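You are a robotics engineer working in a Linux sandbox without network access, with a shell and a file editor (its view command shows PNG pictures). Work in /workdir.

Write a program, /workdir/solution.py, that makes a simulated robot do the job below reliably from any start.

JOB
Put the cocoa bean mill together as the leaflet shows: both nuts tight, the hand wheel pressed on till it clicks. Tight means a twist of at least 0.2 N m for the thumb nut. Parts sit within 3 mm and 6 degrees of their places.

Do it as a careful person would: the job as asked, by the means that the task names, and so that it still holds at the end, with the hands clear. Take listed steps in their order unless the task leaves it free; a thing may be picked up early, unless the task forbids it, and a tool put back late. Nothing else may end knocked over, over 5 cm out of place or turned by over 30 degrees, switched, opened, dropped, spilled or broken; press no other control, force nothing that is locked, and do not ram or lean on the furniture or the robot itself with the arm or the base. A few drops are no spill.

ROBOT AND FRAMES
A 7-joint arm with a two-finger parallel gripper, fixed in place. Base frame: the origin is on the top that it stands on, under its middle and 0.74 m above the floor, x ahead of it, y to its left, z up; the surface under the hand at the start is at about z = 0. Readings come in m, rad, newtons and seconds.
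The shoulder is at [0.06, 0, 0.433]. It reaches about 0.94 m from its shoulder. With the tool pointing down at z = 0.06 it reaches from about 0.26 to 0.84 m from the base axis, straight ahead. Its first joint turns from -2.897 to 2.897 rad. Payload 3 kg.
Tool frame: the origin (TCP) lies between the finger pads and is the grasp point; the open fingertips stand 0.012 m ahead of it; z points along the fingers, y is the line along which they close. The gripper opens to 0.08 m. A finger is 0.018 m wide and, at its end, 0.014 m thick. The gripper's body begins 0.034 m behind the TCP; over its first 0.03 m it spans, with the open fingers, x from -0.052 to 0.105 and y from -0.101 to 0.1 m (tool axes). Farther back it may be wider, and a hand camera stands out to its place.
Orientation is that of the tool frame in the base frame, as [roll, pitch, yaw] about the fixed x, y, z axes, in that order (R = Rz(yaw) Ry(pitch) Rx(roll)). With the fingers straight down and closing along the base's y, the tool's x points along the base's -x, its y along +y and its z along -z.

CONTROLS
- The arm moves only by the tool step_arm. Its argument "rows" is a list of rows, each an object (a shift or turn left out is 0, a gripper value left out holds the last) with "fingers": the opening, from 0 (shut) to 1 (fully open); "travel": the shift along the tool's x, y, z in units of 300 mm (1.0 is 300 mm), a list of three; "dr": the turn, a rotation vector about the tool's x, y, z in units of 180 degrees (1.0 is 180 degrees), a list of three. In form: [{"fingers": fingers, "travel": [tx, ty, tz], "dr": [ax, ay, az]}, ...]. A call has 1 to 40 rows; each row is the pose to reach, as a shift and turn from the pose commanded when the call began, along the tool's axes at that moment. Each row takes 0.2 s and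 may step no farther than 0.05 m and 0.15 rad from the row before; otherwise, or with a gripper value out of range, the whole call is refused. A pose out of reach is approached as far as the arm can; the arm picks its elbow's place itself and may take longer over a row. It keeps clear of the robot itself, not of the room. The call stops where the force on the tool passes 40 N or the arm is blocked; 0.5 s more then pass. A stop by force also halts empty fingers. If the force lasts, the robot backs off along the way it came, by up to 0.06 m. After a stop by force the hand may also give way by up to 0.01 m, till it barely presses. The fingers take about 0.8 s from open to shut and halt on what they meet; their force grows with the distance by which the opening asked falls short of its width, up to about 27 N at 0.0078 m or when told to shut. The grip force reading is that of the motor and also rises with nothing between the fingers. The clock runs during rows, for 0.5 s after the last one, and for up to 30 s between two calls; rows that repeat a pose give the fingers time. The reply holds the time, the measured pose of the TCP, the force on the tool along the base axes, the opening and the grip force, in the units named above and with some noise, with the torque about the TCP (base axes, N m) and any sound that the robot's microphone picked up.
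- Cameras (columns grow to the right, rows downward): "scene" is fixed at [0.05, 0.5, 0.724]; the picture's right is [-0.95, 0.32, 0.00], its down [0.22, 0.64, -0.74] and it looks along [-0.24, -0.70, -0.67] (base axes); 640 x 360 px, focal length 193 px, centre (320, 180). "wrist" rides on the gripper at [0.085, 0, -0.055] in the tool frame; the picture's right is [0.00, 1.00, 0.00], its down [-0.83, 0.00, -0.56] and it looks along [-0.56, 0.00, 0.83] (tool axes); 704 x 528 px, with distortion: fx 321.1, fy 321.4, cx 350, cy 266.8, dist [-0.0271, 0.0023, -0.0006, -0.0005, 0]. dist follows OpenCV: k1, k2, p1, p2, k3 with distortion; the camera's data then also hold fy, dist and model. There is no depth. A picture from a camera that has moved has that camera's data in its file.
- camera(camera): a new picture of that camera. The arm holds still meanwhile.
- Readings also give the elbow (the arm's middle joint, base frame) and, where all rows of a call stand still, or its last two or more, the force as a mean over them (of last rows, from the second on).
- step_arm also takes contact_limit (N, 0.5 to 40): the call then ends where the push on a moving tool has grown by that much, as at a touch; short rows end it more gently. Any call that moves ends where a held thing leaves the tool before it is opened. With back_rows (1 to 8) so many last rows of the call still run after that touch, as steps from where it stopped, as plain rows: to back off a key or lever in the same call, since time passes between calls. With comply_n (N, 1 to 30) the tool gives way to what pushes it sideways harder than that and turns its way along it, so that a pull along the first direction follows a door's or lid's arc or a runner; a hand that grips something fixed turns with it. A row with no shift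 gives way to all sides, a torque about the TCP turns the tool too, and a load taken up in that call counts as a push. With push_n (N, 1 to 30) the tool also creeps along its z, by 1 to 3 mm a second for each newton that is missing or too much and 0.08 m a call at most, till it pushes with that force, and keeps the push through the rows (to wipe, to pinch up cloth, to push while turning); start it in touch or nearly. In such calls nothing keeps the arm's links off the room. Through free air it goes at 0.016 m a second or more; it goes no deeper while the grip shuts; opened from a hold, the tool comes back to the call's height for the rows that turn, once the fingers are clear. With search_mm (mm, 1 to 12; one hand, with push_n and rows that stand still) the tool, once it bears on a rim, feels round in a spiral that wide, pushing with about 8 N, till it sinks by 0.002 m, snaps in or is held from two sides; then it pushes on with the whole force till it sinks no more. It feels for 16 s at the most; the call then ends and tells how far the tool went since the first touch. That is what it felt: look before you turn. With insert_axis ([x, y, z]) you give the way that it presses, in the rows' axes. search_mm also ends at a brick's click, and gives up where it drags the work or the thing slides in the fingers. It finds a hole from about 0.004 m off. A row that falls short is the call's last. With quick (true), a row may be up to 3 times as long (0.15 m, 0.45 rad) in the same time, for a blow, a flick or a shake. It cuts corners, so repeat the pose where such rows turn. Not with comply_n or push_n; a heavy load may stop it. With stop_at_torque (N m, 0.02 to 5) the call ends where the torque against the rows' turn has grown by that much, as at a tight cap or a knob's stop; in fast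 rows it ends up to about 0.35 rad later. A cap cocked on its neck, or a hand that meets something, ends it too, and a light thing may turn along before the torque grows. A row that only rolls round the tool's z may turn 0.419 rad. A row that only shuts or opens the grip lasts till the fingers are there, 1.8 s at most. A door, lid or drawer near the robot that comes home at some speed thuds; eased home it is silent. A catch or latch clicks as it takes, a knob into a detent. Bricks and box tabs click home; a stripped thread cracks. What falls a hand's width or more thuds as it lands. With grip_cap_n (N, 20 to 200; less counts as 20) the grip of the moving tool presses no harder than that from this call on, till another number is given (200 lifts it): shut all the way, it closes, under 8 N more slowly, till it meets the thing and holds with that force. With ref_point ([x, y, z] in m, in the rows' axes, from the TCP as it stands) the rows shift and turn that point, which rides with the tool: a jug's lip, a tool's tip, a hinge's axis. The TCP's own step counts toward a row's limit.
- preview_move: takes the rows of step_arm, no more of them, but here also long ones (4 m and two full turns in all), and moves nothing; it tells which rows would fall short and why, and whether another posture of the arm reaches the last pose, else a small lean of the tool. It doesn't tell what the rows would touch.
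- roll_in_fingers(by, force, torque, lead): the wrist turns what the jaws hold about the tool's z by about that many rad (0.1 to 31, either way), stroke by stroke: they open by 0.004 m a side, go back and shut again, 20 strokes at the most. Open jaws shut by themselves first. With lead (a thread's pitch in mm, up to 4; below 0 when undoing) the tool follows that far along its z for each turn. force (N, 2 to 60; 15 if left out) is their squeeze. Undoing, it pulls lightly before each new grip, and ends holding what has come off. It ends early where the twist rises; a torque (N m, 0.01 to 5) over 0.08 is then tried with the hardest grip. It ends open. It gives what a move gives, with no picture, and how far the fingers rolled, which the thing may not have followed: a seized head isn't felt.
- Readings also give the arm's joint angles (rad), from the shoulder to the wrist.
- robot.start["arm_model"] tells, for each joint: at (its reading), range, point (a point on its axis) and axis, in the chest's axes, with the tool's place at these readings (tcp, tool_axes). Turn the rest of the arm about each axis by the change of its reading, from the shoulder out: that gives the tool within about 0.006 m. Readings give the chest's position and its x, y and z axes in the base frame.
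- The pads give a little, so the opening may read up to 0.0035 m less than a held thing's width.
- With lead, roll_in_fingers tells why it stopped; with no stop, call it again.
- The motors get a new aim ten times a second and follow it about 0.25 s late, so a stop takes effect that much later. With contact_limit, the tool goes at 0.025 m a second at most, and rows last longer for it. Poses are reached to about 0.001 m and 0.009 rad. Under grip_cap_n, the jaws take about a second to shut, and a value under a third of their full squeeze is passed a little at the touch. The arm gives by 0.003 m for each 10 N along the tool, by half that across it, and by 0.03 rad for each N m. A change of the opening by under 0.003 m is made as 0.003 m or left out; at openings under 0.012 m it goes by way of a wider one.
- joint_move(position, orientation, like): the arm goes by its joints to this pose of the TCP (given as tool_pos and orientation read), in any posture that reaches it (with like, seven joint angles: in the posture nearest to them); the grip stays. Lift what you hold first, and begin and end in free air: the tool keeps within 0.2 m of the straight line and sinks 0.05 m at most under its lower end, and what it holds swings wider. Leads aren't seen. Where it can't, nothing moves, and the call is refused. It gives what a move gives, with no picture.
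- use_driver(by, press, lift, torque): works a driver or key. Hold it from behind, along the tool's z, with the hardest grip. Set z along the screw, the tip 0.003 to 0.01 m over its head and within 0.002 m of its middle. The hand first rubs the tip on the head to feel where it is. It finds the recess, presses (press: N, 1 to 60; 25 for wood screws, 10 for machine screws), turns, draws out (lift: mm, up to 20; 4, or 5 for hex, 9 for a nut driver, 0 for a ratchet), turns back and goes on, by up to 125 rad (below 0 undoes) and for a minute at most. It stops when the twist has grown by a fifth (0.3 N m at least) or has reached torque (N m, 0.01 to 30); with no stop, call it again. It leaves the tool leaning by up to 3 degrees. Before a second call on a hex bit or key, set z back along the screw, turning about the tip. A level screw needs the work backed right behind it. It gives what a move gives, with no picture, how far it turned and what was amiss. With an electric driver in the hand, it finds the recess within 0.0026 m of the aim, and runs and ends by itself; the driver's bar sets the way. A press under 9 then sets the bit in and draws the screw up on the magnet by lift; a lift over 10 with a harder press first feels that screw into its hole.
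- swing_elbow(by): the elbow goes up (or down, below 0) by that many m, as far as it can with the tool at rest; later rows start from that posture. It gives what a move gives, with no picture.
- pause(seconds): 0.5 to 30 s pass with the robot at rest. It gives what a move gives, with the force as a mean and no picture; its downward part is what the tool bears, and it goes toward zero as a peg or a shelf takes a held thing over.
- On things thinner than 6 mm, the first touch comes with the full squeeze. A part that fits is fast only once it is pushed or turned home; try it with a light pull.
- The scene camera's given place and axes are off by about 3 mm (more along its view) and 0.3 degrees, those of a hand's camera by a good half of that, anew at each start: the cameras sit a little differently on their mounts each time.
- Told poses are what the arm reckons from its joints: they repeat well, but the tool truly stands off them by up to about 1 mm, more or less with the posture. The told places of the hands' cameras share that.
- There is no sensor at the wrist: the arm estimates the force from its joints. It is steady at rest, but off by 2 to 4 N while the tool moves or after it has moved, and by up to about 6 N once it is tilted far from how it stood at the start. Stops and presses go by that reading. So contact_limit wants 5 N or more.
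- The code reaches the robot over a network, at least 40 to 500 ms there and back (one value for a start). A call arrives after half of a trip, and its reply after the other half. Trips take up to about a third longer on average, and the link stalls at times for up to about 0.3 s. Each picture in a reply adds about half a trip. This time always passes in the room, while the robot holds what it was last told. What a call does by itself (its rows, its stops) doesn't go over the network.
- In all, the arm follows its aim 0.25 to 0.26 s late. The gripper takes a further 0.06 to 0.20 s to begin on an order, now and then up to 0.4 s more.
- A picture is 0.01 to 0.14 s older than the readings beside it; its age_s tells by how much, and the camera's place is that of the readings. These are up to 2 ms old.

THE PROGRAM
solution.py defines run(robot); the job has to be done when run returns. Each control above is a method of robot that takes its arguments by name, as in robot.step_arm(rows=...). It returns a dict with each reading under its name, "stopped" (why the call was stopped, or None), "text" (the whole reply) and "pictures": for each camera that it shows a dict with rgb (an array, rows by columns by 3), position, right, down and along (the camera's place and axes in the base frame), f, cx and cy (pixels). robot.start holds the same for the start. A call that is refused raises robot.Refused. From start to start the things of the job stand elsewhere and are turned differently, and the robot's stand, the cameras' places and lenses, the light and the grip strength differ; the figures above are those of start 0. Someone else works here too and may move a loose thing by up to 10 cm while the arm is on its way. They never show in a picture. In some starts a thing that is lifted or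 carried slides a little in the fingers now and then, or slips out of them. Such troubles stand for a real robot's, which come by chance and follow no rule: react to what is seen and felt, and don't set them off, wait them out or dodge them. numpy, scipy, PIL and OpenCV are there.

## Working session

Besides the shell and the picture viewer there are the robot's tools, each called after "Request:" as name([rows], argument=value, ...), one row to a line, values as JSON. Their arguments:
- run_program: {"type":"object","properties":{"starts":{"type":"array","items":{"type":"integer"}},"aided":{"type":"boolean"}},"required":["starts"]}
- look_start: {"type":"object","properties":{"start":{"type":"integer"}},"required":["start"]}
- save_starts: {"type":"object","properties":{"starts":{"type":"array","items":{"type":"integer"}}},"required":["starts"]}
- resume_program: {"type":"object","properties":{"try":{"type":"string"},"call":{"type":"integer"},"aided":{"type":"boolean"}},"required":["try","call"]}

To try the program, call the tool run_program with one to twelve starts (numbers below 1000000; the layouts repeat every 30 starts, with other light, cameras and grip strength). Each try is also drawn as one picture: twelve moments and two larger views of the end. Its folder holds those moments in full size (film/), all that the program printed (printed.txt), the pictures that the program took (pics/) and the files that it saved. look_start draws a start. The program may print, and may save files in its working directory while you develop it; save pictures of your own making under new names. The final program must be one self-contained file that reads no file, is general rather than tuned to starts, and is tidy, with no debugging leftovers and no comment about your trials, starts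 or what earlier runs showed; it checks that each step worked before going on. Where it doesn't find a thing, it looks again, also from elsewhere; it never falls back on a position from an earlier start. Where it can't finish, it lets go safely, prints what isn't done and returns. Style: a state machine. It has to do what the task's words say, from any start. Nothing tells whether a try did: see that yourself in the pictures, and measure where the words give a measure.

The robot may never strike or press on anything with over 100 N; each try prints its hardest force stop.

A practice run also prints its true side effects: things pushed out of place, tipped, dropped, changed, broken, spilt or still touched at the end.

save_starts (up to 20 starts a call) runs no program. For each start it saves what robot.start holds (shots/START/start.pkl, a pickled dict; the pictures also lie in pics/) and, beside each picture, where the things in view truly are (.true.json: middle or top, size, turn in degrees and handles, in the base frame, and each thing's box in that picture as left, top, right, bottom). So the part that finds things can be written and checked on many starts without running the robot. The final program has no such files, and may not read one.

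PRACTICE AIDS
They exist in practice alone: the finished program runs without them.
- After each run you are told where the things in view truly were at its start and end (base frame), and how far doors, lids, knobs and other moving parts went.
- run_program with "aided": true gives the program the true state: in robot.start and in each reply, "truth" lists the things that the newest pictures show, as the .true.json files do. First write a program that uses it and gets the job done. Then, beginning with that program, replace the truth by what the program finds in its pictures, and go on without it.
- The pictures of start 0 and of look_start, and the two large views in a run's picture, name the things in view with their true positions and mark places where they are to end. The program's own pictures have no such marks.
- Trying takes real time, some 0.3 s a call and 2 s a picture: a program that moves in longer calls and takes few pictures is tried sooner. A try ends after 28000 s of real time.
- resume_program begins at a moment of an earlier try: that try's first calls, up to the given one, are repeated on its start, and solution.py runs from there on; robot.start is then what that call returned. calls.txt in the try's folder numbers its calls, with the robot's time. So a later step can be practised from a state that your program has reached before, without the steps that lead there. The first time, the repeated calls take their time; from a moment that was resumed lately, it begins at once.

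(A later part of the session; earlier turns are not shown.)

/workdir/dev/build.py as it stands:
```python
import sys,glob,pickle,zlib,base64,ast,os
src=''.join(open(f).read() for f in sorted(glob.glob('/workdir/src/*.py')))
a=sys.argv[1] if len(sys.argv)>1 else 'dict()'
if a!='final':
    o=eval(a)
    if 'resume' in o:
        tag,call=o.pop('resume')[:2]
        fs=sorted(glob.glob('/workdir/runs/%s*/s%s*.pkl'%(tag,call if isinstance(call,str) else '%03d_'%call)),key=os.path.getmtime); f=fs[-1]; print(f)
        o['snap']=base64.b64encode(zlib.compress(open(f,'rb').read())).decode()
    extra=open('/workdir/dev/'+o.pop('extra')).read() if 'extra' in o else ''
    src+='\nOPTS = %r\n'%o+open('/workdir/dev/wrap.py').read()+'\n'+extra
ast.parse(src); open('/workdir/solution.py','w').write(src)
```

```bash
cd /workdir && grep -vE "^   #" runs/029_start133/log.txt | cut -c1-420 | grep -vE "see_mill|^\[(pick|carry|insert|release|check|approach|line_up)" | head -48
```

```text
[find_mill] left bearing block t=0 #0 real 0 
[find_leaflet] left bearing block t=3 #3 real 5 
[calibrate] left bearing block t=3 #3 real 6 
   p005 calibrate 0.66 n7781 at [1.6 0.7 0. ] moved [1.6 0.7 0. ] rot [ 0.   0.  -0.1]
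[survey] left bearing block t=26 #15 real 24 
   loose [('roller rest', '[-249.4   91.8    0. ]'), ('idle roller', '[-216.7   99.1   27. ]'), ('bean hopper', '[343.7 165.    0. ]'), ('nib pan', '[320.  -57.8   0. ]'), ('hand wheel', '[151.8   6.2   0. ]'), ('bearing block', '[-212.2 -119.1    0. ]'), ('bearing block', '[-369.7  104.6    0. ]'), ('clamp bar', '[175.5 107.    0. ]'), ('clamp bar', '[ -63.7 -195.8    0. ]'), ('thumb nut', '[ 139.4 -113.4    0. ]'),
[choose] left bearing block t=60 #36 real 54 
   plan bearing block at [-212.2 -119.1    0. ] tilt 0 w16 o28 lean 0 cost 0.4 -> mill [-51.   -0.   79.8] lean 0 cost 1.4
   p013 see_thing 0.95 n210 at [-212.7 -118.9    0. ] moved [-0.5  0.2  0. ] rot [ 0.  0. -0.]
   p013 see_thing 0.95 n210 at [-212.7 -118.9    0.1] moved [0.  0.  0.1] rot [-0. -0. -0.]
   p014 see_thing 0.80 n306 at [-212.7 -119.2    0. ] moved [ 0.  -0.3  0. ] rot [ 0.  0. -0.]
   p014 see_thing 0.84 n305 at [-212.6 -118.8    0.5] moved [0.  0.4 0.5] rot [-0.  0.  0.]
   p015 see_held 0.79 n247 at [ 0.8 -0.1 17.8] moved [ 0.6 -0.1 -0.6] rot [ 0.  -0.1 -0.1]
   p016 see_held 0.79 n247 at [ 0.8 -0.1 17.8] moved [ 0. -0. -0.] rot [ 0.1 -0.   0. ]
   depth left 1.1
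   p017 see_on_mill 0.75 n186 at [-51.7   0.3  62.3] moved [-0.6  0.3  0.8] rot [ 0.  -0.2 -0. ]
[next_step] left bearing block t=96 #58 real 94 
[choose] right bearing block t=100 #60 real 97 
   plan bearing block at [-369.7  104.6    0. ] tilt 0 w16 o28 lean 20 cost 2.1 -> mill [51.   0.  79.8] lean 20 cost 1.5
   p018 see_thing 0.85 n234 at [-369.7  104.6    0. ] moved [-0.  0.  0.] rot [ 0.   0.  -0.2]
   p018 see_thing 0.85 n234 at [-369.6  104.6    0.3] moved [0.2 0.  0.3] rot [-0.  0. -0.]
   p019 see_thing 0.84 n291 at [-369.6  104.5    0. ] moved [ 0.1 -0.1  0. ] rot [ 0.  0. -0.]
   p019 see_thing 0.84 n291 at [-369.2  104.5    0.2] moved [0.3 0.  0.2] rot [-0.  0. -0.]
[back_off] right bearing block t=116 #69 real 110 the fingers met something
[mislay] right bearing block t=116 #69 real 110 
[search] right bearing block t=119 #71 real 112 
   leads ['[-369.7  104.3   10. ]', '[-342.7  103.6   33. ]']
[inspect] right bearing block t=122 #74 real 116 
   found bearing block at [-369.8  104.5    8. ] up [0.0, 0.0, 1.0]
[choose] right bearing block t=133 #83 real 127 
   plan bearing block at [-369.8  104.5    0. ] tilt 0 w16 o28 lean 20 cost 2.6 -> mill [51.   0.  79.8] lean 20 cost 1.9
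   p024 see_thing 0.88 n200 at [-369.9  104.3    0. ] moved [-0.1 -0.2  0. ] rot [ 0.  0. -0.]
   p024 see_thing 0.88 n200 at [-369.9  104.3    0.1] moved [-0.   0.   0.1] rot [ 0. -0. -0.]
   p025 see_thing 0.71 n313 at [-370.2  104.4    0. ] moved [-0.3  0.   0. ] rot [0. 0. 0.]
   p025 see_thing 0.69 n324 at [-370.3  104.4    0.3] moved [-0.1 -0.   0.3] rot [ 0. -0. -0.]
[lost] right bearing block t=157 #95 real 148 
[mislay] right bearing block t=158 #96 real 148 the part slipped from the fingers
[search] right bearing block t=161 #97 real 150 
   leads ['[-353.7   94.3    8. ]']
[inspect] right bearing block t=165 #100 real 154 
   found bearing block at [-354.1   94.6    8. ] up [1.0, 0.0, 0.0]
[choose] right bearing block t=176 #109 real 166 
   plan bearing block at [-351.4   87.     8. ] tilt 90 w18 o30 lean 0 cost 17.0 -> PARK [-260.9 -140.4   22.4] lean 5 cost 15.5
   p030 see_thing 0.83 n179 at [-351.3   87.1    8. ] moved [0.1 0.  0. ] rot [ 0.  -0.   0.2]
   p030 see_thing 0.83 n179 at [-351.3   87.1    8.1] moved [0.1 0.  0.1] rot [-0.  0. -0.]
   p031 see_thing 0.73 n217 at [-351.3   87.3    8. ] moved [0.  0.2 0. ] rot [-0.  -0.  -0.1]
   p031 see_thing 0.76 n217 at [-351.    87.4    8.3] moved [0.2 0.1 0.3] rot [-0.  0. -0.]
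[set_down] right bearing block t=208 #123 real 198 
```

```bash
cd /workdir && awk '/^\[choose\] idle/{f=1} /^\[choose\] left clamp/{f=0} f' runs/029_start131/log.txt | grep -v pause | cut -c1-200 | head -36; echo; awk '/^\[choose\] right clamp/{f=1} /^\[choose\] left thumb/{f=0} f' runs/029_start130/log.txt | grep -v pause | cut -c1-260 | sed -n 1,36p
```

```text
[choose] idle roller t=186 #114 real 216 
   plan idle roller at [-309.9   -8.1   27. ] tilt 0 w50 o62 lean 15 cost 2.8 -> mill [ 0.  18.3 96.1] lean 0 cost 0.9
[approach] idle roller t=186 #114 real 217 
   #115 step_arm  -> [  0.3 -18.3 164.3] F[-1.3 -0.5 -1.7] w62.0 
   #116 joint_move  -> [-312.9  -12.8  203.8] F[-1.   0.3 -0.4] w62.0 
   #117 joint_move  -> [-312.1  -13.2  163.2] F[-1.6 -0.2 -0.4] w62.0 
   p028 see_thing 0.75 n240 at [-309.5   -7.4   27. ] moved [0.4 0.7 0. ] rot [ 0.   0.  -0.3]
   p028 see_thing 0.77 n242 at [-309.6   -7.5   27.2] moved [-0.1 -0.1  0.2] rot [-0. -0. -0.]
   #120 step_arm {'contact_limit': 10} -> [-312.3  -12.2   77.5] F[-1.6  2.4  1.6] w62.0 
   p029 see_thing 0.71 n364 at [-309.8   -7.5   27. ] moved [-0.3 -0.1  0. ] rot [0.  0.  0.2]
   p029 see_thing 0.70 n363 at [-309.9   -7.6   27.2] moved [-0.  -0.1  0.2] rot [ 0.  0. -0.]
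[pick] idle roller t=201 #122 real 230 
   #123 step_arm {'contact_limit': 8} -> [-312.5  -12.1   47.3] F[0.6 0.7 1. ] w62.0 
   #124 step_arm  -> [-312.5  -12.2   47.3] F[ 0.4 -0.3  1.5] w49.8 
[carry] idle roller t=206 #124 real 234 
   #125 step_arm  -> [-312.3  -12.    78.3] F[-0.3  0.2 -6.2] w49.8 
   #126 step_arm  -> [-314.2  -12.4   91.7] F[-1.8  0.5 -6.3] w49.8 out of reach, approached as far as the arm can: row 1 (row 1: the arm would meet the robot's body; short by 0.006 m and 0.0 rad)
   #127 step_arm  -> [-314.3  -12.7   91.7] F[-2.1  0.6 -6.1] w49.8 out of reach, approached as far as the arm can: row 1 (row 1: the arm would meet the robot's body; short by 0.021 m and 0.017 rad)
   #128 step_arm  -> [-314.2  -12.6   91.7] F[-2.2  0.4 -6.2] w49.8 out of reach, approached as far as the arm can: row 1 (row 1: the arm would meet the robot's body; short by 0.023 m and 0.017 rad)
[set_aside] idle roller t=211 #128 real 241 the way is blocked
   #129 step_arm {'contact_limit': 10} -> [-314.1  -12.5   92.8] F[-1.3 -0.7 -5.9] w49.8 out of reach, approached as far as the arm can: row 1 (row 1: the arm would meet the robot's body; short by 0.0
   #130 step_arm {'contact_limit': 10} -> [-314.2  -12.4   92.7] F[-1.2 -0.7 -5.9] w49.8 out of reach, approached as far as the arm can: row 1 (row 1: the arm would meet the robot's body; short by 0.0
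[carry] idle roller t=213 #130 real 244 
   #131 step_arm  -> [-314.2  -12.4   92.7] F[-1.3 -0.7 -5.9] w49.8 out of reach, approached as far as the arm can: row 1 (row 1: the arm would meet the robot's body; short by 0.02 m and 0.017 rad)
   #132 step_arm  -> [-314.2  -12.4   92.7] F[-1.4 -0.7 -5.9] w49.8 out of reach, approached as far as the arm can: row 1 (row 1: the arm would meet the robot's body; short by 0.02 m and 0.017 rad)
   #133 step_arm  -> [-314.2  -12.4   92.7] F[-1.4 -0.7 -5.9] w49.8 out of reach, approached as far as the arm can: row 1 (row 1: the arm would meet the robot's body; short by 0.023 m and 0.017 rad)
[set_aside] idle roller t=216 #133 real 248 the way is blocked
   #134 step_arm {'contact_limit': 10} -> [-314.2  -12.4   92.7] F[-1.3 -0.8 -5.8] w49.8 out of reach, approached as far as the arm can: row 1 (row 1: the arm would meet the robot's body; short by 0.0
   #135 step_arm {'contact_limit': 10} -> [-314.2  -12.4   92.7] F[-1.3 -0.8 -5.8] w49.8 out of reach, approached as far as the arm can: row 1 (row 1: the arm would meet the robot's body; short by 0.0
[carry] idle roller t=218 #135 real 251 
   #136 step_arm  -> [-312.2  -12.8  102.7] F[-2.1  0.  -4.9] w49.8 
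   #137 step_arm {'contact_limit': 10} -> [-312.5  -12.7   77.4] F[-1.1  1.8 -3.5] w49.8 
[set_down] idle roller t=221 #137 real 255 
   p030 see_held 0.83 n278 at [ 0.3  0.2 20.8] moved [ 0.2  0.2 -0.2] rot [0.1 0.  0. ]
   #140 step_arm {'contact_limit': 6} -> [-312.2  -12.1   47.3] F[-0.4  0.1 -2.5] w49.8 stopped in row 14: TOUCH
   #141 step_arm  -> [-312.2  -12.1   47.3] F[-0.6  0.7 -0.1] w57.8 

[choose] right clamp bar t=296 #157 real 326 
   plan clamp bar at [-74.9 -83.8   0. ] tilt 0 w16 o33 lean 0 cost 3.3 -> PARK [-222.9 -110.7   24.1] lean 10 cost 0.9
[approach] right clamp bar t=296 #157 real 329 
   #158 step_arm  -> [-50.8   0.2 140.4] F[-0.1 -0.9 -0.3] w33.4 
   #159 joint_move  -> [-100.5  -77.8  179.5] F[-1.5 -1.7 -1.6] w33.4 
   #160 joint_move  -> [-100.9  -78.   138.7] F[-0.3 -0.1 -1. ] w33.4 
   p034 see_thing 0.66 n176 at [-74.9 -84.9   0. ] moved [-0.  -1.1  0. ] rot [0.  0.  0.5]
   p034 see_thing 0.66 n176 at [-74.9 -84.9  -0.1] moved [-0.  -0.  -0.1] rot [-0. -0.  0.]
   #163 step_arm {'contact_limit': 10} -> [-100.5  -79.1   44.6] F[-0.5 -1.5 -0.4] w33.4 
   p035 see_thing 0.64 n296 at [-74.6 -85.    0. ] moved [ 0.3 -0.1  0. ] rot [ 0.   0.  -0.2]
   p035 see_thing 0.71 n293 at [-74.7 -85.1  -0.4] moved [-0.1 -0.1 -0.4] rot [-0. -0. -0.]
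[pick] right clamp bar t=312 #165 real 342 
   #166 step_arm {'contact_limit': 8} -> [-100.   -79.    14.1] F[-1.3  0.   1.1] w33.4 
   #167 step_arm  -> [-99.9 -79.1  14. ] F[-1.   0.1  1.1] w15.4 
[carry] right clamp bar t=318 #167 real 346 
   #168 step_arm  -> [-100.3  -79.    44.6] F[-1.7 -1.  -1.1] w15.4 
   #169 step_arm  -> [-223.4 -111.3   78.4] F[-2.2 -1.5 -0.7] w15.4 
   #170 step_arm {'contact_limit': 10} -> [-223.  -109.9   54. ] F[-0.7 -1.1 -0.9] w15.4 
[set_down] right clamp bar t=324 #170 real 353 
   p036 see_held 0.73 n226 at [27.8 -0.   2.1] moved [ 1.9 -0.   0.2] rot [ 0.   0.3 -0.6]
   #173 step_arm {'contact_limit': 6} -> [-223.  -110.5   23.6] F[-0.2  0.  -1.1] w15.4 
   #174 step_arm  -> [-223.  -110.5   23.6] F[-0.5  0.3  0.1] w24.4 
   #175 step_arm  -> [-223.  -110.5   54.4] F[-0.5  0.  -1.5] w24.4 
   #176 step_arm  -> [-223.  -111.1  149.1] F[-0.4 -0.7  0.1] w24.4 
[choose] right clamp bar t=334 #176 real 364 
   plan clamp bar at [-198.9 -120.4   12. ] tilt 0 w16 o28 lean 0 cost 0.9 -> mill [51.   0.  95.3] lean 0 cost 2.2
[approach] right clamp bar t=334 #176 real 365 
   #177 step_arm  -> [-222.7 -111.3  148.6] F[-0.7 -0.6 -0.1] w28.4 
   #178 joint_move  -> [-198.8 -120.2  140.8] F[-1.2 -0.9  0.3] w28.4 
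   p037 see_thing 0.88 n124 at [-199.7 -120.2   12. ] moved [-0.9  0.2  0. ] rot [ 0. -0.  0.]
   p037 see_thing 0.89 n124 at [-199.7 -120.2   12. ] moved [-0. -0.  0.] rot [-0. -0. -0.]
   #181 step_arm {'contact_limit': 10} -> [-199.7 -119.8   45.8] F[-0.3 -1.2  0.7] w28.4 
   p038 see_thing 0.85 n194 at [-199.1 -120.2   12. ] moved [ 0.6 -0.1  0. ] rot [-0.  0. -0.]
   p038 see_thing 0.85 n194 at [-199.1 -120.2   12. ] moved [-0.  0. -0.] rot [-0. -0. -0.]
[pick] right clamp bar t=345 #183 real 375 
   #184 step_arm {'contact_limit': 8} -> [-199.1 -120.5   15.7] F[-0.2 -0.6  0. ] w28.4 
```

```bash
cd /workdir && cat build.sh && wc -l src/*.py && cat src/j_room.py
```

```text
#!/bin/bash
cd /workdir && python3 dev/build.py "$@"
   104 src/a_base.py
   153 src/b_shape.py
   198 src/c_view.py
    64 src/d_parts.py
   167 src/e_find.py
    97 src/f_kin.py
    45 src/g_body.py
   311 src/h_arm.py
   246 src/i_kinds.py
   166 src/j_room.py
   187 src/k_plan.py
   527 src/m_job.py
  2265 total


# --------------------------------------------------------------------------
# What is known of the table
# --------------------------------------------------------------------------

def slab(top):
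    return Boxes.around([box(-3000, 3000, -3000, 3000, -300, top / MM)])


# The table's far corner, the walls and the floor (the mill's axes): neither the hand nor the search goes there.
OUT_OF_BOUNDS = Shape({BLACK: [box(470, 725, 240, 440, 0, 120), box(-2000, 2000, 437, 900, 0, 2000),
                               box(722, 1200, -2000, 2000, 0, 2000), box(-2000, 2000, -2000, -398, -2, -1),
                               box(-2000, -715, -2000, 2000, -2, -1)]})
LEAFLET_BOXES = Boxes.joined([
    Boxes.around([box(-213, 213, 0, 80, 0, 300)]).moved(shift(y=-0.0985) @ turn(X_AXIS, -0.47)),
    Boxes.around([box(-213, 213, 15, 100, 0, 268), box(-213, 213, -30, 15, 0, 120)])])

# The room that the hand needs to bring the wheel and the pan to the mill.
LANES = Boxes.around([box(60, 240, -70, 40, 0, 100), box(-40, 40, -200, -50, 0, 100)])

# The slots of the roller rest, in its axes.
REST_SLOTS = [turn(Z_AXIS, yaw) @ shift(0, y, 0.027) for yaw in (0, np.pi) for y in (-0.033, 0.033)]


class Thing:
    def __init__(self, kind, pose):
        self.kind, self.pose = kind, pose

    @property
    def middle(self):
        return apply(self.pose, self.kind.shape.centre)


class Room:
    """The mill's frame, the leaflet, the parts that are on the mill, the things that lie loose, and bare table."""

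    def __init__(self):
        self.mill = self.leaflet = None
        self.fitted, self.loose = [], []
        self.bare = np.zeros((0, 3))

    def of_kind(self, kind):
        return [thing for thing in self.loose if thing.kind is kind]

    def mill_solids(self):
        return [(FRAME, self.mill)] + [(t.kind.shape, t.pose) for t in self.fitted]

    def solids(self, without=None):
        """All that can hide things in a picture, as (shape, pose)."""
        return (self.mill_solids() + [(t.kind.shape, t.pose) for t in self.loose if t is not without]
                + [(STAND, np.eye(4)), (OUT_OF_BOUNDS, self.mill), (LEAFLET, self.leaflet)])

    def hides(self, point, eyes):
        """For each eye, whether something stands between it and the point."""
        return np.any([shape.cast(apply(inverse(pose), point), (eyes - point) @ pose[:3, :3])[0] < 1
                       for shape, pose in self.solids()], 0)

    def obstacles(self, without=(), level=0.0, mill=True):
        """What the arm has to keep clear of, with all below a level. An unseen leaflet could be anywhere."""
        if self.leaflet is None:
            return Boxes.joined([STAND.boxes, slab(LEAFLET.high[2])])
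        things = [thing for thing in self.loose + self.fitted * mill if thing not in without]
        fixed = [slab(level), STAND.boxes, OUT_OF_BOUNDS.boxes.moved(self.mill), LEAFLET_BOXES.moved(self.leaflet)]
        return Boxes.joined(fixed + [FRAME.boxes.moved(self.mill)] * mill
                            + [t.kind.shape.boxes.moved(t.pose) for t in things])


class Finder:
    """Finds things in a set of pictures. `known` is what else is there, as (shape, pose)."""

    LEAFLET_FOOT = shift(y=0.0965)
    SLOPES = [np.eye(4)] + [turn((np.cos(side), np.sin(side), 0), 0.35) for side in np.arange(6) * np.pi / 3]

    def __init__(self, views):
        self.views = [view for view in views if view is not None]
        self.charts = [Chart(view) for view in self.views]

    def matches(self, kind, stencil, known, count):
        """Things where a stencil matches, each with its score, the best first."""
        found = [match for chart in self.charts for match in chart.without(known).search(stencil, count)]
        return [(score, Thing(kind, pose)) for score, pose in sorted(found, key=lambda match: -match[0])]

    def upright(self, kind, known, count=1, least=0.72):
        """Up to `count` poses of upright things of a kind, the best first."""
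        poses = []
        for score, thing in self.matches(kind, kind.stencils[0], known, 45):
            fresh = all(gap(thing.pose, other)[0] > 0.018 for other in poses)
            if score > least and fresh and len(poses) < count:
                fit = fit_shape(kind.shape, thing.pose, self.views, reaches=(3, 2, 2), others=known)
                if fit.score > 0.3:
                    poses.append(fit.pose)
        return poses

    def leads(self, kind, known):
        """Points at which a thing of a kind may be lying in one way or another, the likeliest first."""
        found = [match for stencil in kind.stencils for match in self.matches(kind, stencil, known, 12)]
        points = []
        for score, thing in sorted(found, key=lambda match: -match[0]):
            if score > 0.62 and all(np.linalg.norm(thing.middle - point) > kind.shape.radius for point in points):
                points.append(thing.middle)
        return points

    def identify(self, kind, near, known):
        """The pose of a thing near a point, by the way of lying that close pictures bear out best; or None."""
        fits = []
        for stencil in kind.stencils:
            things = [thing for _, thing in self.matches(kind, stencil, known, 12)
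                      if np.linalg.norm(thing.middle - near) < kind.shape.radius + 0.02]
            for thing, quarter in itertools.product(things[:2], range(int(np.ceil(stencil.turns / 1.58)) or 1)):
                axes = shift(*thing.middle)
                seed = axes @ turn(Z_AXIS, quarter * np.pi / 2) @ inverse(axes) @ thing.pose
                fits.append(fit_shape(kind.shape, seed, self.views, FLAT, (7, 4, 2.5, 1.5), known, axes))
        fits.sort(key=Fit.evidence, reverse=True)
        if fits and fits[0].score < 0.6:
            propped = self.propped(kind, fits[:3], known)
            if propped.score > max(0.45, fits[0].score + 0.12):
                return propped.pose
        return fits[0].pose if fits and fits[0].score > 0.32 else None

    def propped(self, kind, flats, known):
        """The best Fit for a thing that lies about as in one of the flat ones, but with a side up on something."""
        def refit(axes):
            return fit_shape(kind.shape, axes @ inverse(centre), self.views, FREE, (9, 7, 4, 2.5, 1.5), known, axes)

        centre, fits = shift(*kind.shape.centre), []
        for flat, slope in itertools.product(flats, self.SLOPES):
            lie = slope @ transform(rot=flat.pose[:3, :3])
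            height = -apply(lie @ inverse(centre), kind.tips)[:, 2].min()
            fits.append(refit(shift(*(flat.pose @ centre)[:2, 3], height) @ lie))
        best = max(fits, key=Fit.evidence)
        return max([best] + [refit(best.pose @ centre @ turn(axis, np.pi)) for axis in np.eye(3)], key=Fit.evidence)

    def bare_table(self, mill):
        """Points round the mill at which the pictures show nothing but wood."""
        points = apply(mill, list(itertools.product(np.arange(-0.5, 0.51, 0.02), np.arange(-0.3, 0.15, 0.02), [0])))
        wood = [cv2.blur(chart.layers[..., WOOD], (41, 41)).take(chart.cells(np.zeros((1, 3)), points)[0] // 8)
                for chart in self.charts]
        return points[np.max(wood + [np.zeros(len(points))], 0) > 0.88]

    def leaflet(self, mill):
        """The leaflet, which faces one of the mill's long sides, or None."""
        stencil = Stencil(LEAFLET, self.LEAFLET_FOOT, keep=lambda points: points[:, 1] < 0.03)
        grid = itertools.product((0, np.pi), np.arange(-0.2, 0.2, 0.02), np.arange(0.13, 0.31, 0.012),
                                 np.arange(-0.3, 0.3, 0.05))
        poses = [mill @ turn(Z_AXIS, side) @ flat_pose(x, y, yaw) for side, x, y, yaw in grid]
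        places = np.array([place_of(pose) for pose in poses])
        known = [(FRAME, mill), (STAND, np.eye(4))]
        score, pose = max((chart.without(known).polish(stencil, places, 0.02) for chart in self.charts),
                          key=lambda match: match[0])
        return pose if score > 0.7 else None

    def on_rest(self, kind, rest, known):
        """Like upright, for a roller in one of the rest's slots. Its brass tip tells the drive roller."""
        def brass(slot):
            tip = np.c_[np.linspace(0.064, 0.074, 6), np.zeros(6), np.full(6, slot[2, 3] + 0.002)]
            return max((chart.layers.take(chart.cells(np.array([place_of(slot)]), tip) + BRASS).mean()
                        for chart in self.charts), default=0)

        slots = [rest @ slot for slot in REST_SLOTS]
        slots = [slot for slot in slots if all(gap(slot, pose)[0] > 0.02 for _, pose in known)]
        if kind is DRIVE:
            slots = [slot for slot in sorted(slots, key=brass)[-1:] if brass(slot) > 0.2]
        fits = [fit_shape(kind.shape, slot, self.views, (0.002, 0.001, 0, 0, 0, 0.01), (3, 2, 2), known, axes=slot)
                for slot in slots]
        return [fit.pose for fit in sorted(fits, key=lambda fit: fit.score)[-1:] if fit.score > 0.35]
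```

```bash
cd /workdir && cat src/m_job.py
```

```text
# --------------------------------------------------------------------------
# The job, as a state machine: each state does its part and returns the next
# --------------------------------------------------------------------------

class Hunt:
    """The search for a part: points to look at from above, places where it may lie, and those ruled out."""

    def __init__(self, kind, clue, mill):
        grid = apply(mill, list(itertools.product((-0.4, -0.2, 0, 0.2, 0.4), (-0.25, -0.03, 0.17), [0])))
        self.kind, self.leads, self.ruled_out = kind, [], []
        self.vantages = [clue * (1, 1, 0)] + sorted(grid, key=lambda point: np.linalg.norm(point - clue))


class Job:
    MOST_TRIES, MOST_STATES = 14, 900
    SEATED = 0.0025
    OVER_BAR = 0.0035      # how far above its hold on a seated nut the hand stays, so as not to brush the clamp bar
    SEEN, FAINT = 0.35, 0.2
    GAZE = turn(X_AXIS, 0.25)
    SWINGS = [np.eye(4)] + [turn((np.cos(side), np.sin(side), 0), tilt)
                            for tilt in (0.25, 0.5, 0.75) for side in np.arange(12) * np.pi / 6]
    SURVEYS = (((-0.3, -0.04), (0, -0.04), (0.3, -0.04)), ((0.35, 0.12), (0.2, -0.22), (-0.2, -0.22), (-0.3, 0.12)))

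    def __init__(self, robot):
        self.arm, self.room, self.steps = Arm(robot), Room(), leaflet_steps()
        self.chooser = Chooser(self.arm, self.room)
        self.first_view = self.arm.view_of(robot.start)
        self.plan = self.hunt = None
        self.reach = None      # the Reach along which the hand has come down
        self.held = None       # the part's pose in the tool's axes
        self.site = None       # the frame's pose as the arm reckons it in its present posture
        self.felt_home = False
        self.trouble = ''

    def run(self):
        state = self.find_mill
        for _ in range(self.MOST_STATES):
            state = self.advance(state)
            if state is None:
                return
        self.advance(self.failed('it takes too many moves', self.give_up))

    def advance(self, state):
        try:
            return state()
        except Slipped:
            return self.lost
        except self.arm.robot.Refused:
            return self.failed('a move was refused', self.back_off if self.held is None else self.set_aside)

    def failed(self, trouble, state, tries=0):
        """Notes what went wrong, counts it as that many more tries at the present step, and goes on with `state`."""
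        self.trouble = trouble
        self.step.tries += tries
        return state

    @property
    def step(self):
        return self.steps[0]

    @property
    def thing(self):
        return None if self.plan is None else self.plan.thing

    # ---- moving ----

    def planner(self, level=SAFE_LEVEL - 0.025):
        """For ways above a level; unless told otherwise, that is above all that may stand on the table."""
        load = None if self.held is None else self.thing.kind.shape.boxes.moved(self.held)
        obstacles = self.room.obstacles([] if self.held is None else [self.thing], level)
        return Planner(self.arm, gripper(self.arm.width, load), obstacles)

    def draw_back(self):
        """Goes back from a working pose to where the Reach is ready."""
        if self.reach is not None:
            lead = unit(self.reach.ready[:3, 3] - self.reach.work[:3, 3])
            left = (self.reach.ready[:3, 3] - self.arm.pose[:3, 3]) @ lead
            if left > MM:
                self.arm.glide(shift(*(left * lead)) @ self.arm.pose, speed=0.05)

    def retreat(self):
        """Goes back the way it came, or else straight up, till the hand and its load are above all on the table."""
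        arm = self.arm
        if self.reach is not None:
            self.draw_back()
            arm.glide(transform(self.reach.above[:3, 3], arm.pose[:3, :3]), speed=0.12)
            self.reach = None
        missing = SAFE_LEVEL - self.planner().body.lowest(arm.pose[None])[0]
        if missing > 0.01:
            arm.creep(shift(z=missing) @ arm.pose)

    def let_go(self, slack):
        self.thing.pose, self.held = self.arm.pose @ self.held, None
        self.arm.grip(self.plan.width + 2 * slack)

    # ---- looking ----

    def look_at(self, target, distance, side=None):
        """A picture of a point from above, or at a slant from a side (rad) with a free view; or None."""
        outs = np.array(self.SWINGS)[:, :3, 2]
        costs = 3 * np.arccos(outs[:, 2])
        if side is not None:
            costs = 3 * np.arccos(np.clip(outs @ unit((np.cos(side), np.sin(side), 1.6)), -1, 1))
            costs += 6 * self.room.hides(target, target + distance * outs)
        rolls = np.arange(12) * np.pi / 6
        goals = [shift(*target) @ swing @ flat_pose(0, 0, yaw_of(self.room.mill) + roll, distance) @ turn(X_AXIS, np.pi)
                 @ inverse(self.arm.camera @ self.GAZE) for swing in self.SWINGS for roll in rolls]
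        costs = (costs[:, None] + (1.5 if side is None else 0) * np.abs(np.sin(rolls))).ravel()
        return self.arm.steady_look() if self.planner().visit(goals, costs) else None

    def see_mill(self, view):
        """Measures the frame's place anew."""
        others = [(t.kind.shape, t.pose) for t in self.room.fitted + self.room.loose]
        fit = fit_shape(FRAME, self.site, [view], POSTURE_SPREAD, others=others)
        if fit.score > 0.25:
            self.site = fit.pose

    def made_out(self, score):
        """Whether a fit with that score shows the part. As steel can mirror the table, several faint ones will do."""
        seen = score > max(self.FAINT, self.SEEN - 0.05 * self.step.faint_looks)
        self.step.faint_looks += self.FAINT < score < self.SEEN
        return seen

    def see_held(self, view):
        """Measures how the part sits in the fingers; tells whether it was made out."""
        tool, kind = self.arm.pose, self.thing.kind
        pitches = [0] if kind.axis is X_AXIS else span(-0.3, 0.3, 0.03)
        ranges = span(-0.011, 0.011, MM), [0], span(-0.006, 0.01, MM), [0], pitches, [0]
        fit = search_shape(kind.shape, tool @ self.held, view, ranges, (0.002, 0.0005, 0.002, 0.01, 0.012, 0.01),
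                           self.room.mill_solids(), tool)
        seen = self.made_out(fit.score)
        if seen:
            self.held = inverse(tool) @ kind.nearest_twin(fit.pose, tool @ self.held)
        self.thing.pose = tool @ self.held
        return seen

    def see_thing(self, view):
        """Brings the place of the thing to be taken up to date; tells whether, for all that shows, it is there."""
        thing, others = self.thing, self.room.solids(self.thing)
        ranges = span(-0.004, 0.004, MM), span(-0.004, 0.004, MM), [0], [0], [0], span(-0.06, 0.06, 0.03)
        fit = search_shape(thing.kind.shape, thing.pose, view, ranges, (0.002, 0.002, 0, 0, 0, 0.03), others)
        eased = fit_shape(thing.kind.shape, fit.pose, [view], POSTURE_SPREAD, others=others)
        hidden = fit.samples <= 30
        if hidden or not self.made_out(max(fit.score, eased.score)):
            return hidden
        pose = thing.kind.nearest_twin(fit.pose, thing.pose)
        self.reach.move(pose @ inverse(thing.pose))
        thing.pose = pose
        return True

    def see_on_mill(self, view, felt=False):
        """How far out from its seat the part is, or None if it is not on its way in at all.

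        Less has to show of a part that was `felt` to go home.
        """
        step, thing, others = self.step, self.thing, self.room.mill_solids()
        self.see_mill(view)
        seat = step.kind.nearest_twin(self.site @ step.seat, thing.pose)
        ranges = [way * span(0, step.entry, MM) if way else [0] for way in step.way]
        ranges += [[0], [0], span(-0.3, 0.3, 0.05) if step.kind in (BLOCKS, BARS) else [0]]
        spread = np.r_[0.0007 + 0.002 * np.abs(step.way), 0.02, 0.02, 0.03]
        fit = search_shape(step.kind.shape, seat, view, ranges, spread, others,
                           transform(seat[:3, 3], self.site[:3, :3]), favour=0.2 if felt else 0.04)
        if fit.score + colour_match(step.kind.shape, fit.pose, view, others) < (0.7 if felt else 1.0):
            return None
        thing.pose = fit.pose
        return (fit.pose[:3, 3] - seat[:3, 3]) @ self.way

    def is_home(self, out):
        return out is not None and out < self.SEATED and (self.step.kind is not WHEELS or 'snap' in self.arm.heard)

    def see_from_outside(self, felt=False):
        """Tells whether the part is in its seat, by pictures from the side from which it goes in, or the front."""
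        step, mill = self.step, self.room.mill
        target = apply(mill @ shift(*(0.05 * step.way)) @ step.seat, step.kind.shape.centre)
        for side in (0.6, -0.6):
            view = self.look_at(target, 0.2, yaw_of(mill) + side - (0 if step.way is X_AXIS else np.pi / 2))
            self.site = mill
            if view is not None and self.is_home(self.see_on_mill(view, felt)):
                return True
        return False

    # ---- getting to know the table ----

    def find_mill(self):
        """Looks for the frame in the first picture and then all round, and makes sure of it from above."""
        home = shift(z=max(0.0, 0.36 - self.arm.pose[2, 3])) @ self.arm.pose
        for yaw in (None, 0.5, -0.5, 1.0, 0.0, 0.25, -0.25, 0.75, -0.75) if self.step.tries < self.MOST_TRIES else ():
            if yaw is None or self.planner().visit([home @ turn(Z_AXIS, yaw * np.pi)], np.zeros(1)):
                guesses = Finder([self.first_view if yaw is None else self.arm.look()]).upright(MILLS, [], least=0.58)
                if guesses:
                    self.room.mill = guesses[0]
                    view = self.look_at(guesses[0][:3, 3], 0.5)
                    found = [] if view is None else Finder([view]).upright(MILLS, [])
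                    if found:
                        self.room.mill, self.first_view = found[0], view
                        return self.find_leaflet
        return self.failed('the frame was not found', self.give_up)

    def find_leaflet(self):
        """The leaflet stands behind the mill, and so tells its front."""
        room = self.room
        for y in (None, 0.15, -0.15):
            view = self.first_view if y is None else self.look_at(apply(room.mill, (0, y, 0)), 0.55)
            room.leaflet = None if view is None else Finder([view]).leaflet(room.mill)
            if room.leaflet is not None:
                if apply(inverse(room.mill), room.leaflet[:3, 3])[1] < 0:
                    room.mill = room.mill @ turn(Z_AXIS, np.pi)
                return self.calibrate
        return self.failed('the leaflet was not found', self.find_mill, 5)

    def calibrate(self):
        """Learns the camera's place on the hand, and the frame's on the table, from pictures all round the frame."""
        arm, room, views = self.arm, self.room, [self.first_view]
        for yaw in np.radians([45, 135, 225, 315]):
            goals = [room.mill @ turn(Z_AXIS, yaw + aside) @ shift(out, 0, height) @ turn(X_AXIS, np.pi)
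                     for aside in (0, -0.4, 0.4) for out, height in ((0.06, 0.16), (0.02, 0.16), (0.04, 0.21))]
            if self.planner().visit(goals, 0.3 * np.arange(len(goals))):
                views.append(arm.steady_look())
        fit = fit_shape(FRAME, room.mill, views, (0.01, 0.01, 0, 0, 0, 0.05), (14, 10, 7, 5, 3, 2, 2, 1.5, 1.5),
                        mount=arm.mount)
        if len(views) < 3 or fit.score < self.SEEN:
            room.leaflet = None
            return self.failed('the frame could not be measured', self.find_mill, 5)
        room.mill, arm.mount = fit.pose, fit.mount
        return self.survey

    def lacking(self, kind):
        """How many things of a kind are still to be found."""
        return (1 if kind is RESTS else sum(step.kind is kind for step in self.steps)) - len(self.room.of_kind(kind))

    def survey(self):
        """Finds what stands on the table, in pictures from high above."""
        room, kinds = self.room, (RESTS, DRIVE, IDLE, HOPPERS, PANS, WHEELS, BLOCKS, BARS, NUTS)
        for spots in self.SURVEYS:
            if any(map(self.lacking, kinds)):
                finder = Finder(self.look_at(apply(room.mill, (x, y, 0)), 0.48) for x, y in spots)
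                room.bare = np.vstack([room.bare, finder.bare_table(room.mill)])
                for kind in filter(self.lacking, kinds):
                    rests = room.of_kind(RESTS) if kind in (DRIVE, IDLE) else []
                    poses = finder.on_rest(kind, rests[0].pose, room.solids()) if rests else []
                    poses = poses or finder.upright(kind, room.solids(), self.lacking(kind))
                    room.loose += [Thing(kind, pose) for pose in poses]
        return self.choose

    def mislay(self):
        """Forgets the part's place, unless it is in its seat after all. A roller may have gone with its rest."""
        room, thing = self.room, self.thing
        self.retreat()
        if self.site is not None and self.step.kind is not NUTS and self.see_from_outside():
            return self.next_step
        room.loose.remove(thing)
        self.hunt = Hunt(thing.kind, thing.middle, room.mill)
        if thing.kind in (DRIVE, IDLE):
            room.loose = [t for t in room.loose if t.kind not in (RESTS, DRIVE, IDLE)]
            return self.survey
        return self.search

    def search(self):
        """Looks from one place after another till something shows that may be the part."""
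        hunt = self.hunt
        while hunt.vantages and not hunt.leads:
            leads = Finder([self.look_at(hunt.vantages.pop(0), 0.4)]).leads(hunt.kind, self.room.solids())
            hunt.leads = [a for a in leads if all(np.linalg.norm(a - b) > 0.025 for b in hunt.ruled_out)][:2]
        return self.inspect if hunt.leads else self.failed('no %s was found' % hunt.kind.name, self.choose, 5)

    def inspect(self):
        """Looks closely from three sides at what may be the part, to tell whether it is and how it lies."""
        hunt = self.hunt
        point = hunt.leads.pop(0)
        first = np.arctan2(point[1], point[0])
        finder = Finder(self.look_at(point, 0.24, first + side) for side in np.radians([-120, 0, 120]))
        pose = finder.identify(hunt.kind, point, self.room.solids())
        if pose is None:
            hunt.ruled_out.append(point)
            return self.search
        self.room.loose.append(Thing(hunt.kind, pose))
        return self.choose

    # ---- taking a part ----

    def choose(self):
        """Plans the next move: the part to its seat, else to a better place, else another out of its way."""
        if not self.steps:
            return self.finish
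        step, chooser, self.site = self.step, self.chooser, None
        step.tries += 1
        if step.tries > self.MOST_TRIES:
            return self.give_up
        self.plan = chooser.direct(step) or chooser.detour(step) or chooser.clearing(step)
        if self.plan is not None:
            return self.approach
        chooser.spoilt.clear()
        things = self.room.of_kind(step.kind)
        self.room.loose = [thing for thing in self.room.loose if thing not in things[:1]]
        self.hunt = Hunt(step.kind, things[0].middle if things else self.room.mill[:3, 3], self.room.mill)
        return self.failed('the hand cannot get at the part or its seat', self.search, 3) if things else self.search

    def approach(self):
        """Goes above the part and then close to it, looking each time where it is now."""
        arm, take = self.arm, self.plan.take
        arm.grip(self.plan.opening)
        if not self.planner().travel(take.above_posture):
            return self.failed('there is no way to the part', self.back_off)
        self.reach = take
        if not self.see_thing(arm.steady_look()):
            return self.failed('the part is not where it was', self.mislay)
        if not arm.creep(take.ready):
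            return self.failed('the hand met something', self.back_off)
        if not self.see_thing(arm.steady_look()):
            return self.failed('the part is not where it was', self.mislay)
        return self.pick

    def back_off(self):
        """Gives up a grasp, and looks at the part afresh."""
        if self.thing not in self.room.loose:
            self.retreat()
            return self.choose
        self.chooser.spoilt.append(self.plan.take.work)
        return self.mislay

    def pick(self):
        arm, plan, work = self.arm, self.plan, self.plan.take.work
        arm.creep(blend(work, plan.take.ready, 0.65), work, speed=arm.GENTLE, limit=8)
        if gap(arm.pose, work)[0] > 0.0025:
            return self.failed('the fingers met something', self.back_off)
        if not arm.take_hold(plan.width):
            arm.grip(plan.opening)
            return self.failed('the fingers missed the part', self.back_off)
        self.held = inverse(arm.pose) @ work @ plan.held
        self.held[1, 3] = plan.held[1, 3]
        return self.carry

    def carry(self):
        """Brings the part to where it is to be put: close over the table if there is such a way, else high up."""
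        put = self.plan.put
        self.draw_back()
        planner = self.planner(level=0.0)
        goal = planner.raised(put.ready_posture, 0.025)
        if not any(planner.ways(goal, detours=0)):
            self.retreat()
            planner, goal = self.planner(), put.above_posture
        self.reach = None
        if planner.travel(goal):
            self.reach = put
            if self.arm.creep(put.ready):
                self.site = self.room.mill if self.plan.to_mill else None
                return getattr(self, self.step.aiming) if self.plan.to_mill else self.set_down
        self.chooser.spoilt += [self.plan.take.work, put.work]
        return self.failed('the way is blocked', self.set_aside)

    def lost(self):
        """The part has left the fingers; at the mill, it may have fallen toward its seat."""
        self.felt_home = False
        self.let_go(RELEASE_SLACK)
        at_mill = self.site is not None and self.step.kind is not PANS
        return self.failed('the part slipped from the fingers', self.check if at_mill else self.mislay)

    def set_aside(self):
        """Finds a place for a part that can't go where it was meant to: a free one, else its old one, else here."""
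        plan, self.site = self.plan, None
        self.retreat()
        if plan.put is plan.take:
            return self.set_down
        plan.put = (self.chooser.parking(plan.thing, self.held, plan.width) if plan.to_mill else None) or plan.take
        plan.to_mill = False
        return self.carry

    def set_down(self):
        """Lowers the part till it or the hand is at the table. Unless it then lies as it is held, it is looked at."""
        arm, thing = self.arm, self.thing
        seen = self.see_held(arm.steady_look())
        goal = arm.pose if self.reach is None else self.reach.work
        room = min(apply(goal @ self.held, thing.kind.tips)[:, 2].min() + MM,
                   gripper(self.plan.width + 2 * PARKING_SLACK).lowest(goal[None])[0] - MM)
        arm.creep(shift(z=-room) @ goal, speed=arm.GENTLE, limit=6)
        self.let_go(PARKING_SLACK)
        self.retreat()
        drop, fall = gap(thing.pose, thing.kind.at_rest(thing.pose))
        thing.pose = thing.kind.at_rest(thing.pose)
        return self.choose if seen and drop < 0.008 and fall < 0.3 else self.mislay

    # ---- putting it on the mill ----

    @property
    def way(self):
        return self.site[:3, :3] @ self.step.way

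    def aim(self, out):
        """The tool's pose that has the part that far out from its seat."""
        seat = self.step.kind.nearest_twin(self.site @ self.step.aim, self.arm.pose @ self.held)
        return shift(*(out * self.way)) @ seat @ inverse(self.held)

    def depth_left(self):
        return ((self.arm.pose @ self.held)[:3, 3] - (self.site @ self.step.seat)[:3, 3]) @ self.way

    def line_up(self):
        """Closes in on the mill in two stages, each with a picture that shows both the part and the frame."""
        self.arm.heard = ''
        for out in (0.012, 0.003):
            self.arm.creep(self.aim(self.step.entry + out))
            view = self.arm.steady_look()
            if not self.see_held(view):
                return self.failed('the part is not made out in the fingers', self.set_aside)
            self.see_mill(view)
        return self.insert

    def level(self):
        """The fingers hide the pan from the camera. So it is set down before the mill and taken anew, as planned."""
        arm, plan = self.arm, self.plan
        self.held = plan.held
        ready = self.aim(self.step.entry + 0.012)
        down = shift(z=-self.step.aim[2, 3]) @ ready
        arm.creep(ready, down, speed=arm.GENTLE, limit=6)
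        arm.grip(plan.width + 2 * RELEASE_SLACK)
        arm.creep(down, speed=arm.GENTLE)
        if not arm.take_hold(plan.width):
            return self.lost
        arm.creep(ready, speed=arm.GENTLE)
        return self.insert

    def insert(self):
        arm, step = self.arm, self.step
        arm.creep(self.aim(step.entry + MM), self.aim(step.short - 0.0015), speed=arm.GENTLE)
        if self.depth_left() > step.short + self.SEATED and step.way is Z_AXIS:
            arm.press(-self.way, 10, 3)
        if self.depth_left() > step.short + step.slack:
            return self.failed('the part does not go in', self.back_out)
        return getattr(self, step.securing)

    def back_out(self):
        self.draw_back()
        self.plan.setbacks += 1
        return getattr(self, self.step.aiming) if self.plan.setbacks < 3 else self.set_aside

    def release(self):
        self.felt_home = self.depth_left() < self.SEATED
        self.let_go(RELEASE_SLACK)
        return self.check

    def check(self):
        """Looks whether the part, now free of the fingers, sits in its place."""
        out = self.see_on_mill(self.arm.steady_look(), self.felt_home)
        if out is None:
            return self.failed('the part is not on the mill', self.mislay)
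        return self.next_step if self.is_home(out) else self.failed('the part does not sit right', self.grip_anew)

    def grip_anew(self):
        """Takes hold again of a part that is only part of the way in."""
        arm, plan = self.arm, self.plan
        pose = plan.thing.kind.nearest_twin(plan.thing.pose, arm.pose @ plan.held)
        arm.creep(pose @ inverse(plan.held), speed=arm.GENTLE, limit=8)
        self.held = plan.held
        if arm.take_hold(plan.width):
            return self.back_out
        self.let_go(RELEASE_SLACK)
        return self.failed('the fingers missed the part', self.mislay)

    def tighten(self):
        """Centres the hand on the stud and runs the nut down. One that binds too high is undone a little first."""
        arm, plan = self.arm, self.plan
        self.let_go(PARKING_SLACK)
        self.held = plan.held
        arm.creep(self.aim(self.step.short), speed=arm.GENTLE)
        if not arm.take_hold(plan.width):
            return self.lost
        for _ in range(9):
            if arm.screw(31, THREAD_PITCH, NUT_TORQUE):
                if self.is_home(self.see_on_mill(arm.steady_look(), felt=True)):
                    return self.next_step
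                arm.screw(-12, THREAD_PITCH, 2 * NUT_TORQUE)
            if self.depth_left() < self.OVER_BAR:
                arm.creep(self.aim(self.OVER_BAR))
        self.let_go(PARKING_SLACK)
        return self.failed('the nut does not come tight', self.give_up)

    def press_on(self):
        if 'snap' not in self.arm.heard:
            self.arm.press(-self.way, 30, 3)
        return self.release if 'snap' in self.arm.heard else self.failed('the wheel does not click', self.back_out)

    def leave_halfway(self):
        self.let_go(RELEASE_SLACK)
        self.retreat()
        return self.push_home

    def push_home(self):
        """The hand has no room to take the pan all the way in, so the shut fingers push it."""
        arm = self.arm
        arm.grip(0.0)
        for limit in (8, 12, 16):
            push = self.chooser.pushing(self.step, self.thing)
            if push is not None and self.planner().travel(push.above_posture):
                self.reach = push
                if arm.creep(push.ready):
                    arm.creep(push.work, speed=arm.GENTLE, limit=limit)
                left = gap(arm.pose, push.work)[0]
                self.retreat()
                if left < self.SEATED:
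                    return self.next_step if self.see_from_outside(felt=True) else self.mislay
        return self.failed('the pan does not go home', self.give_up)

    def next_step(self):
        step, thing, self.held = self.steps.pop(0), self.thing, None
        thing.pose = step.kind.nearest_twin(self.room.mill @ step.seat, thing.pose)
        self.room.loose.remove(thing)
        self.room.fitted.append(thing)
        self.chooser.spoilt.clear()
        self.retreat()
        return self.choose

    # ---- the end ----

    def finish(self):
        print('The mill is put together.')

    def give_up(self):
        print('Not done: %s (%s).' % (', '.join(step.name for step in self.steps), self.trouble))
        if self.held is not None:
            self.set_down()
        self.retreat()


def run(robot):
    Job(robot).run()
```

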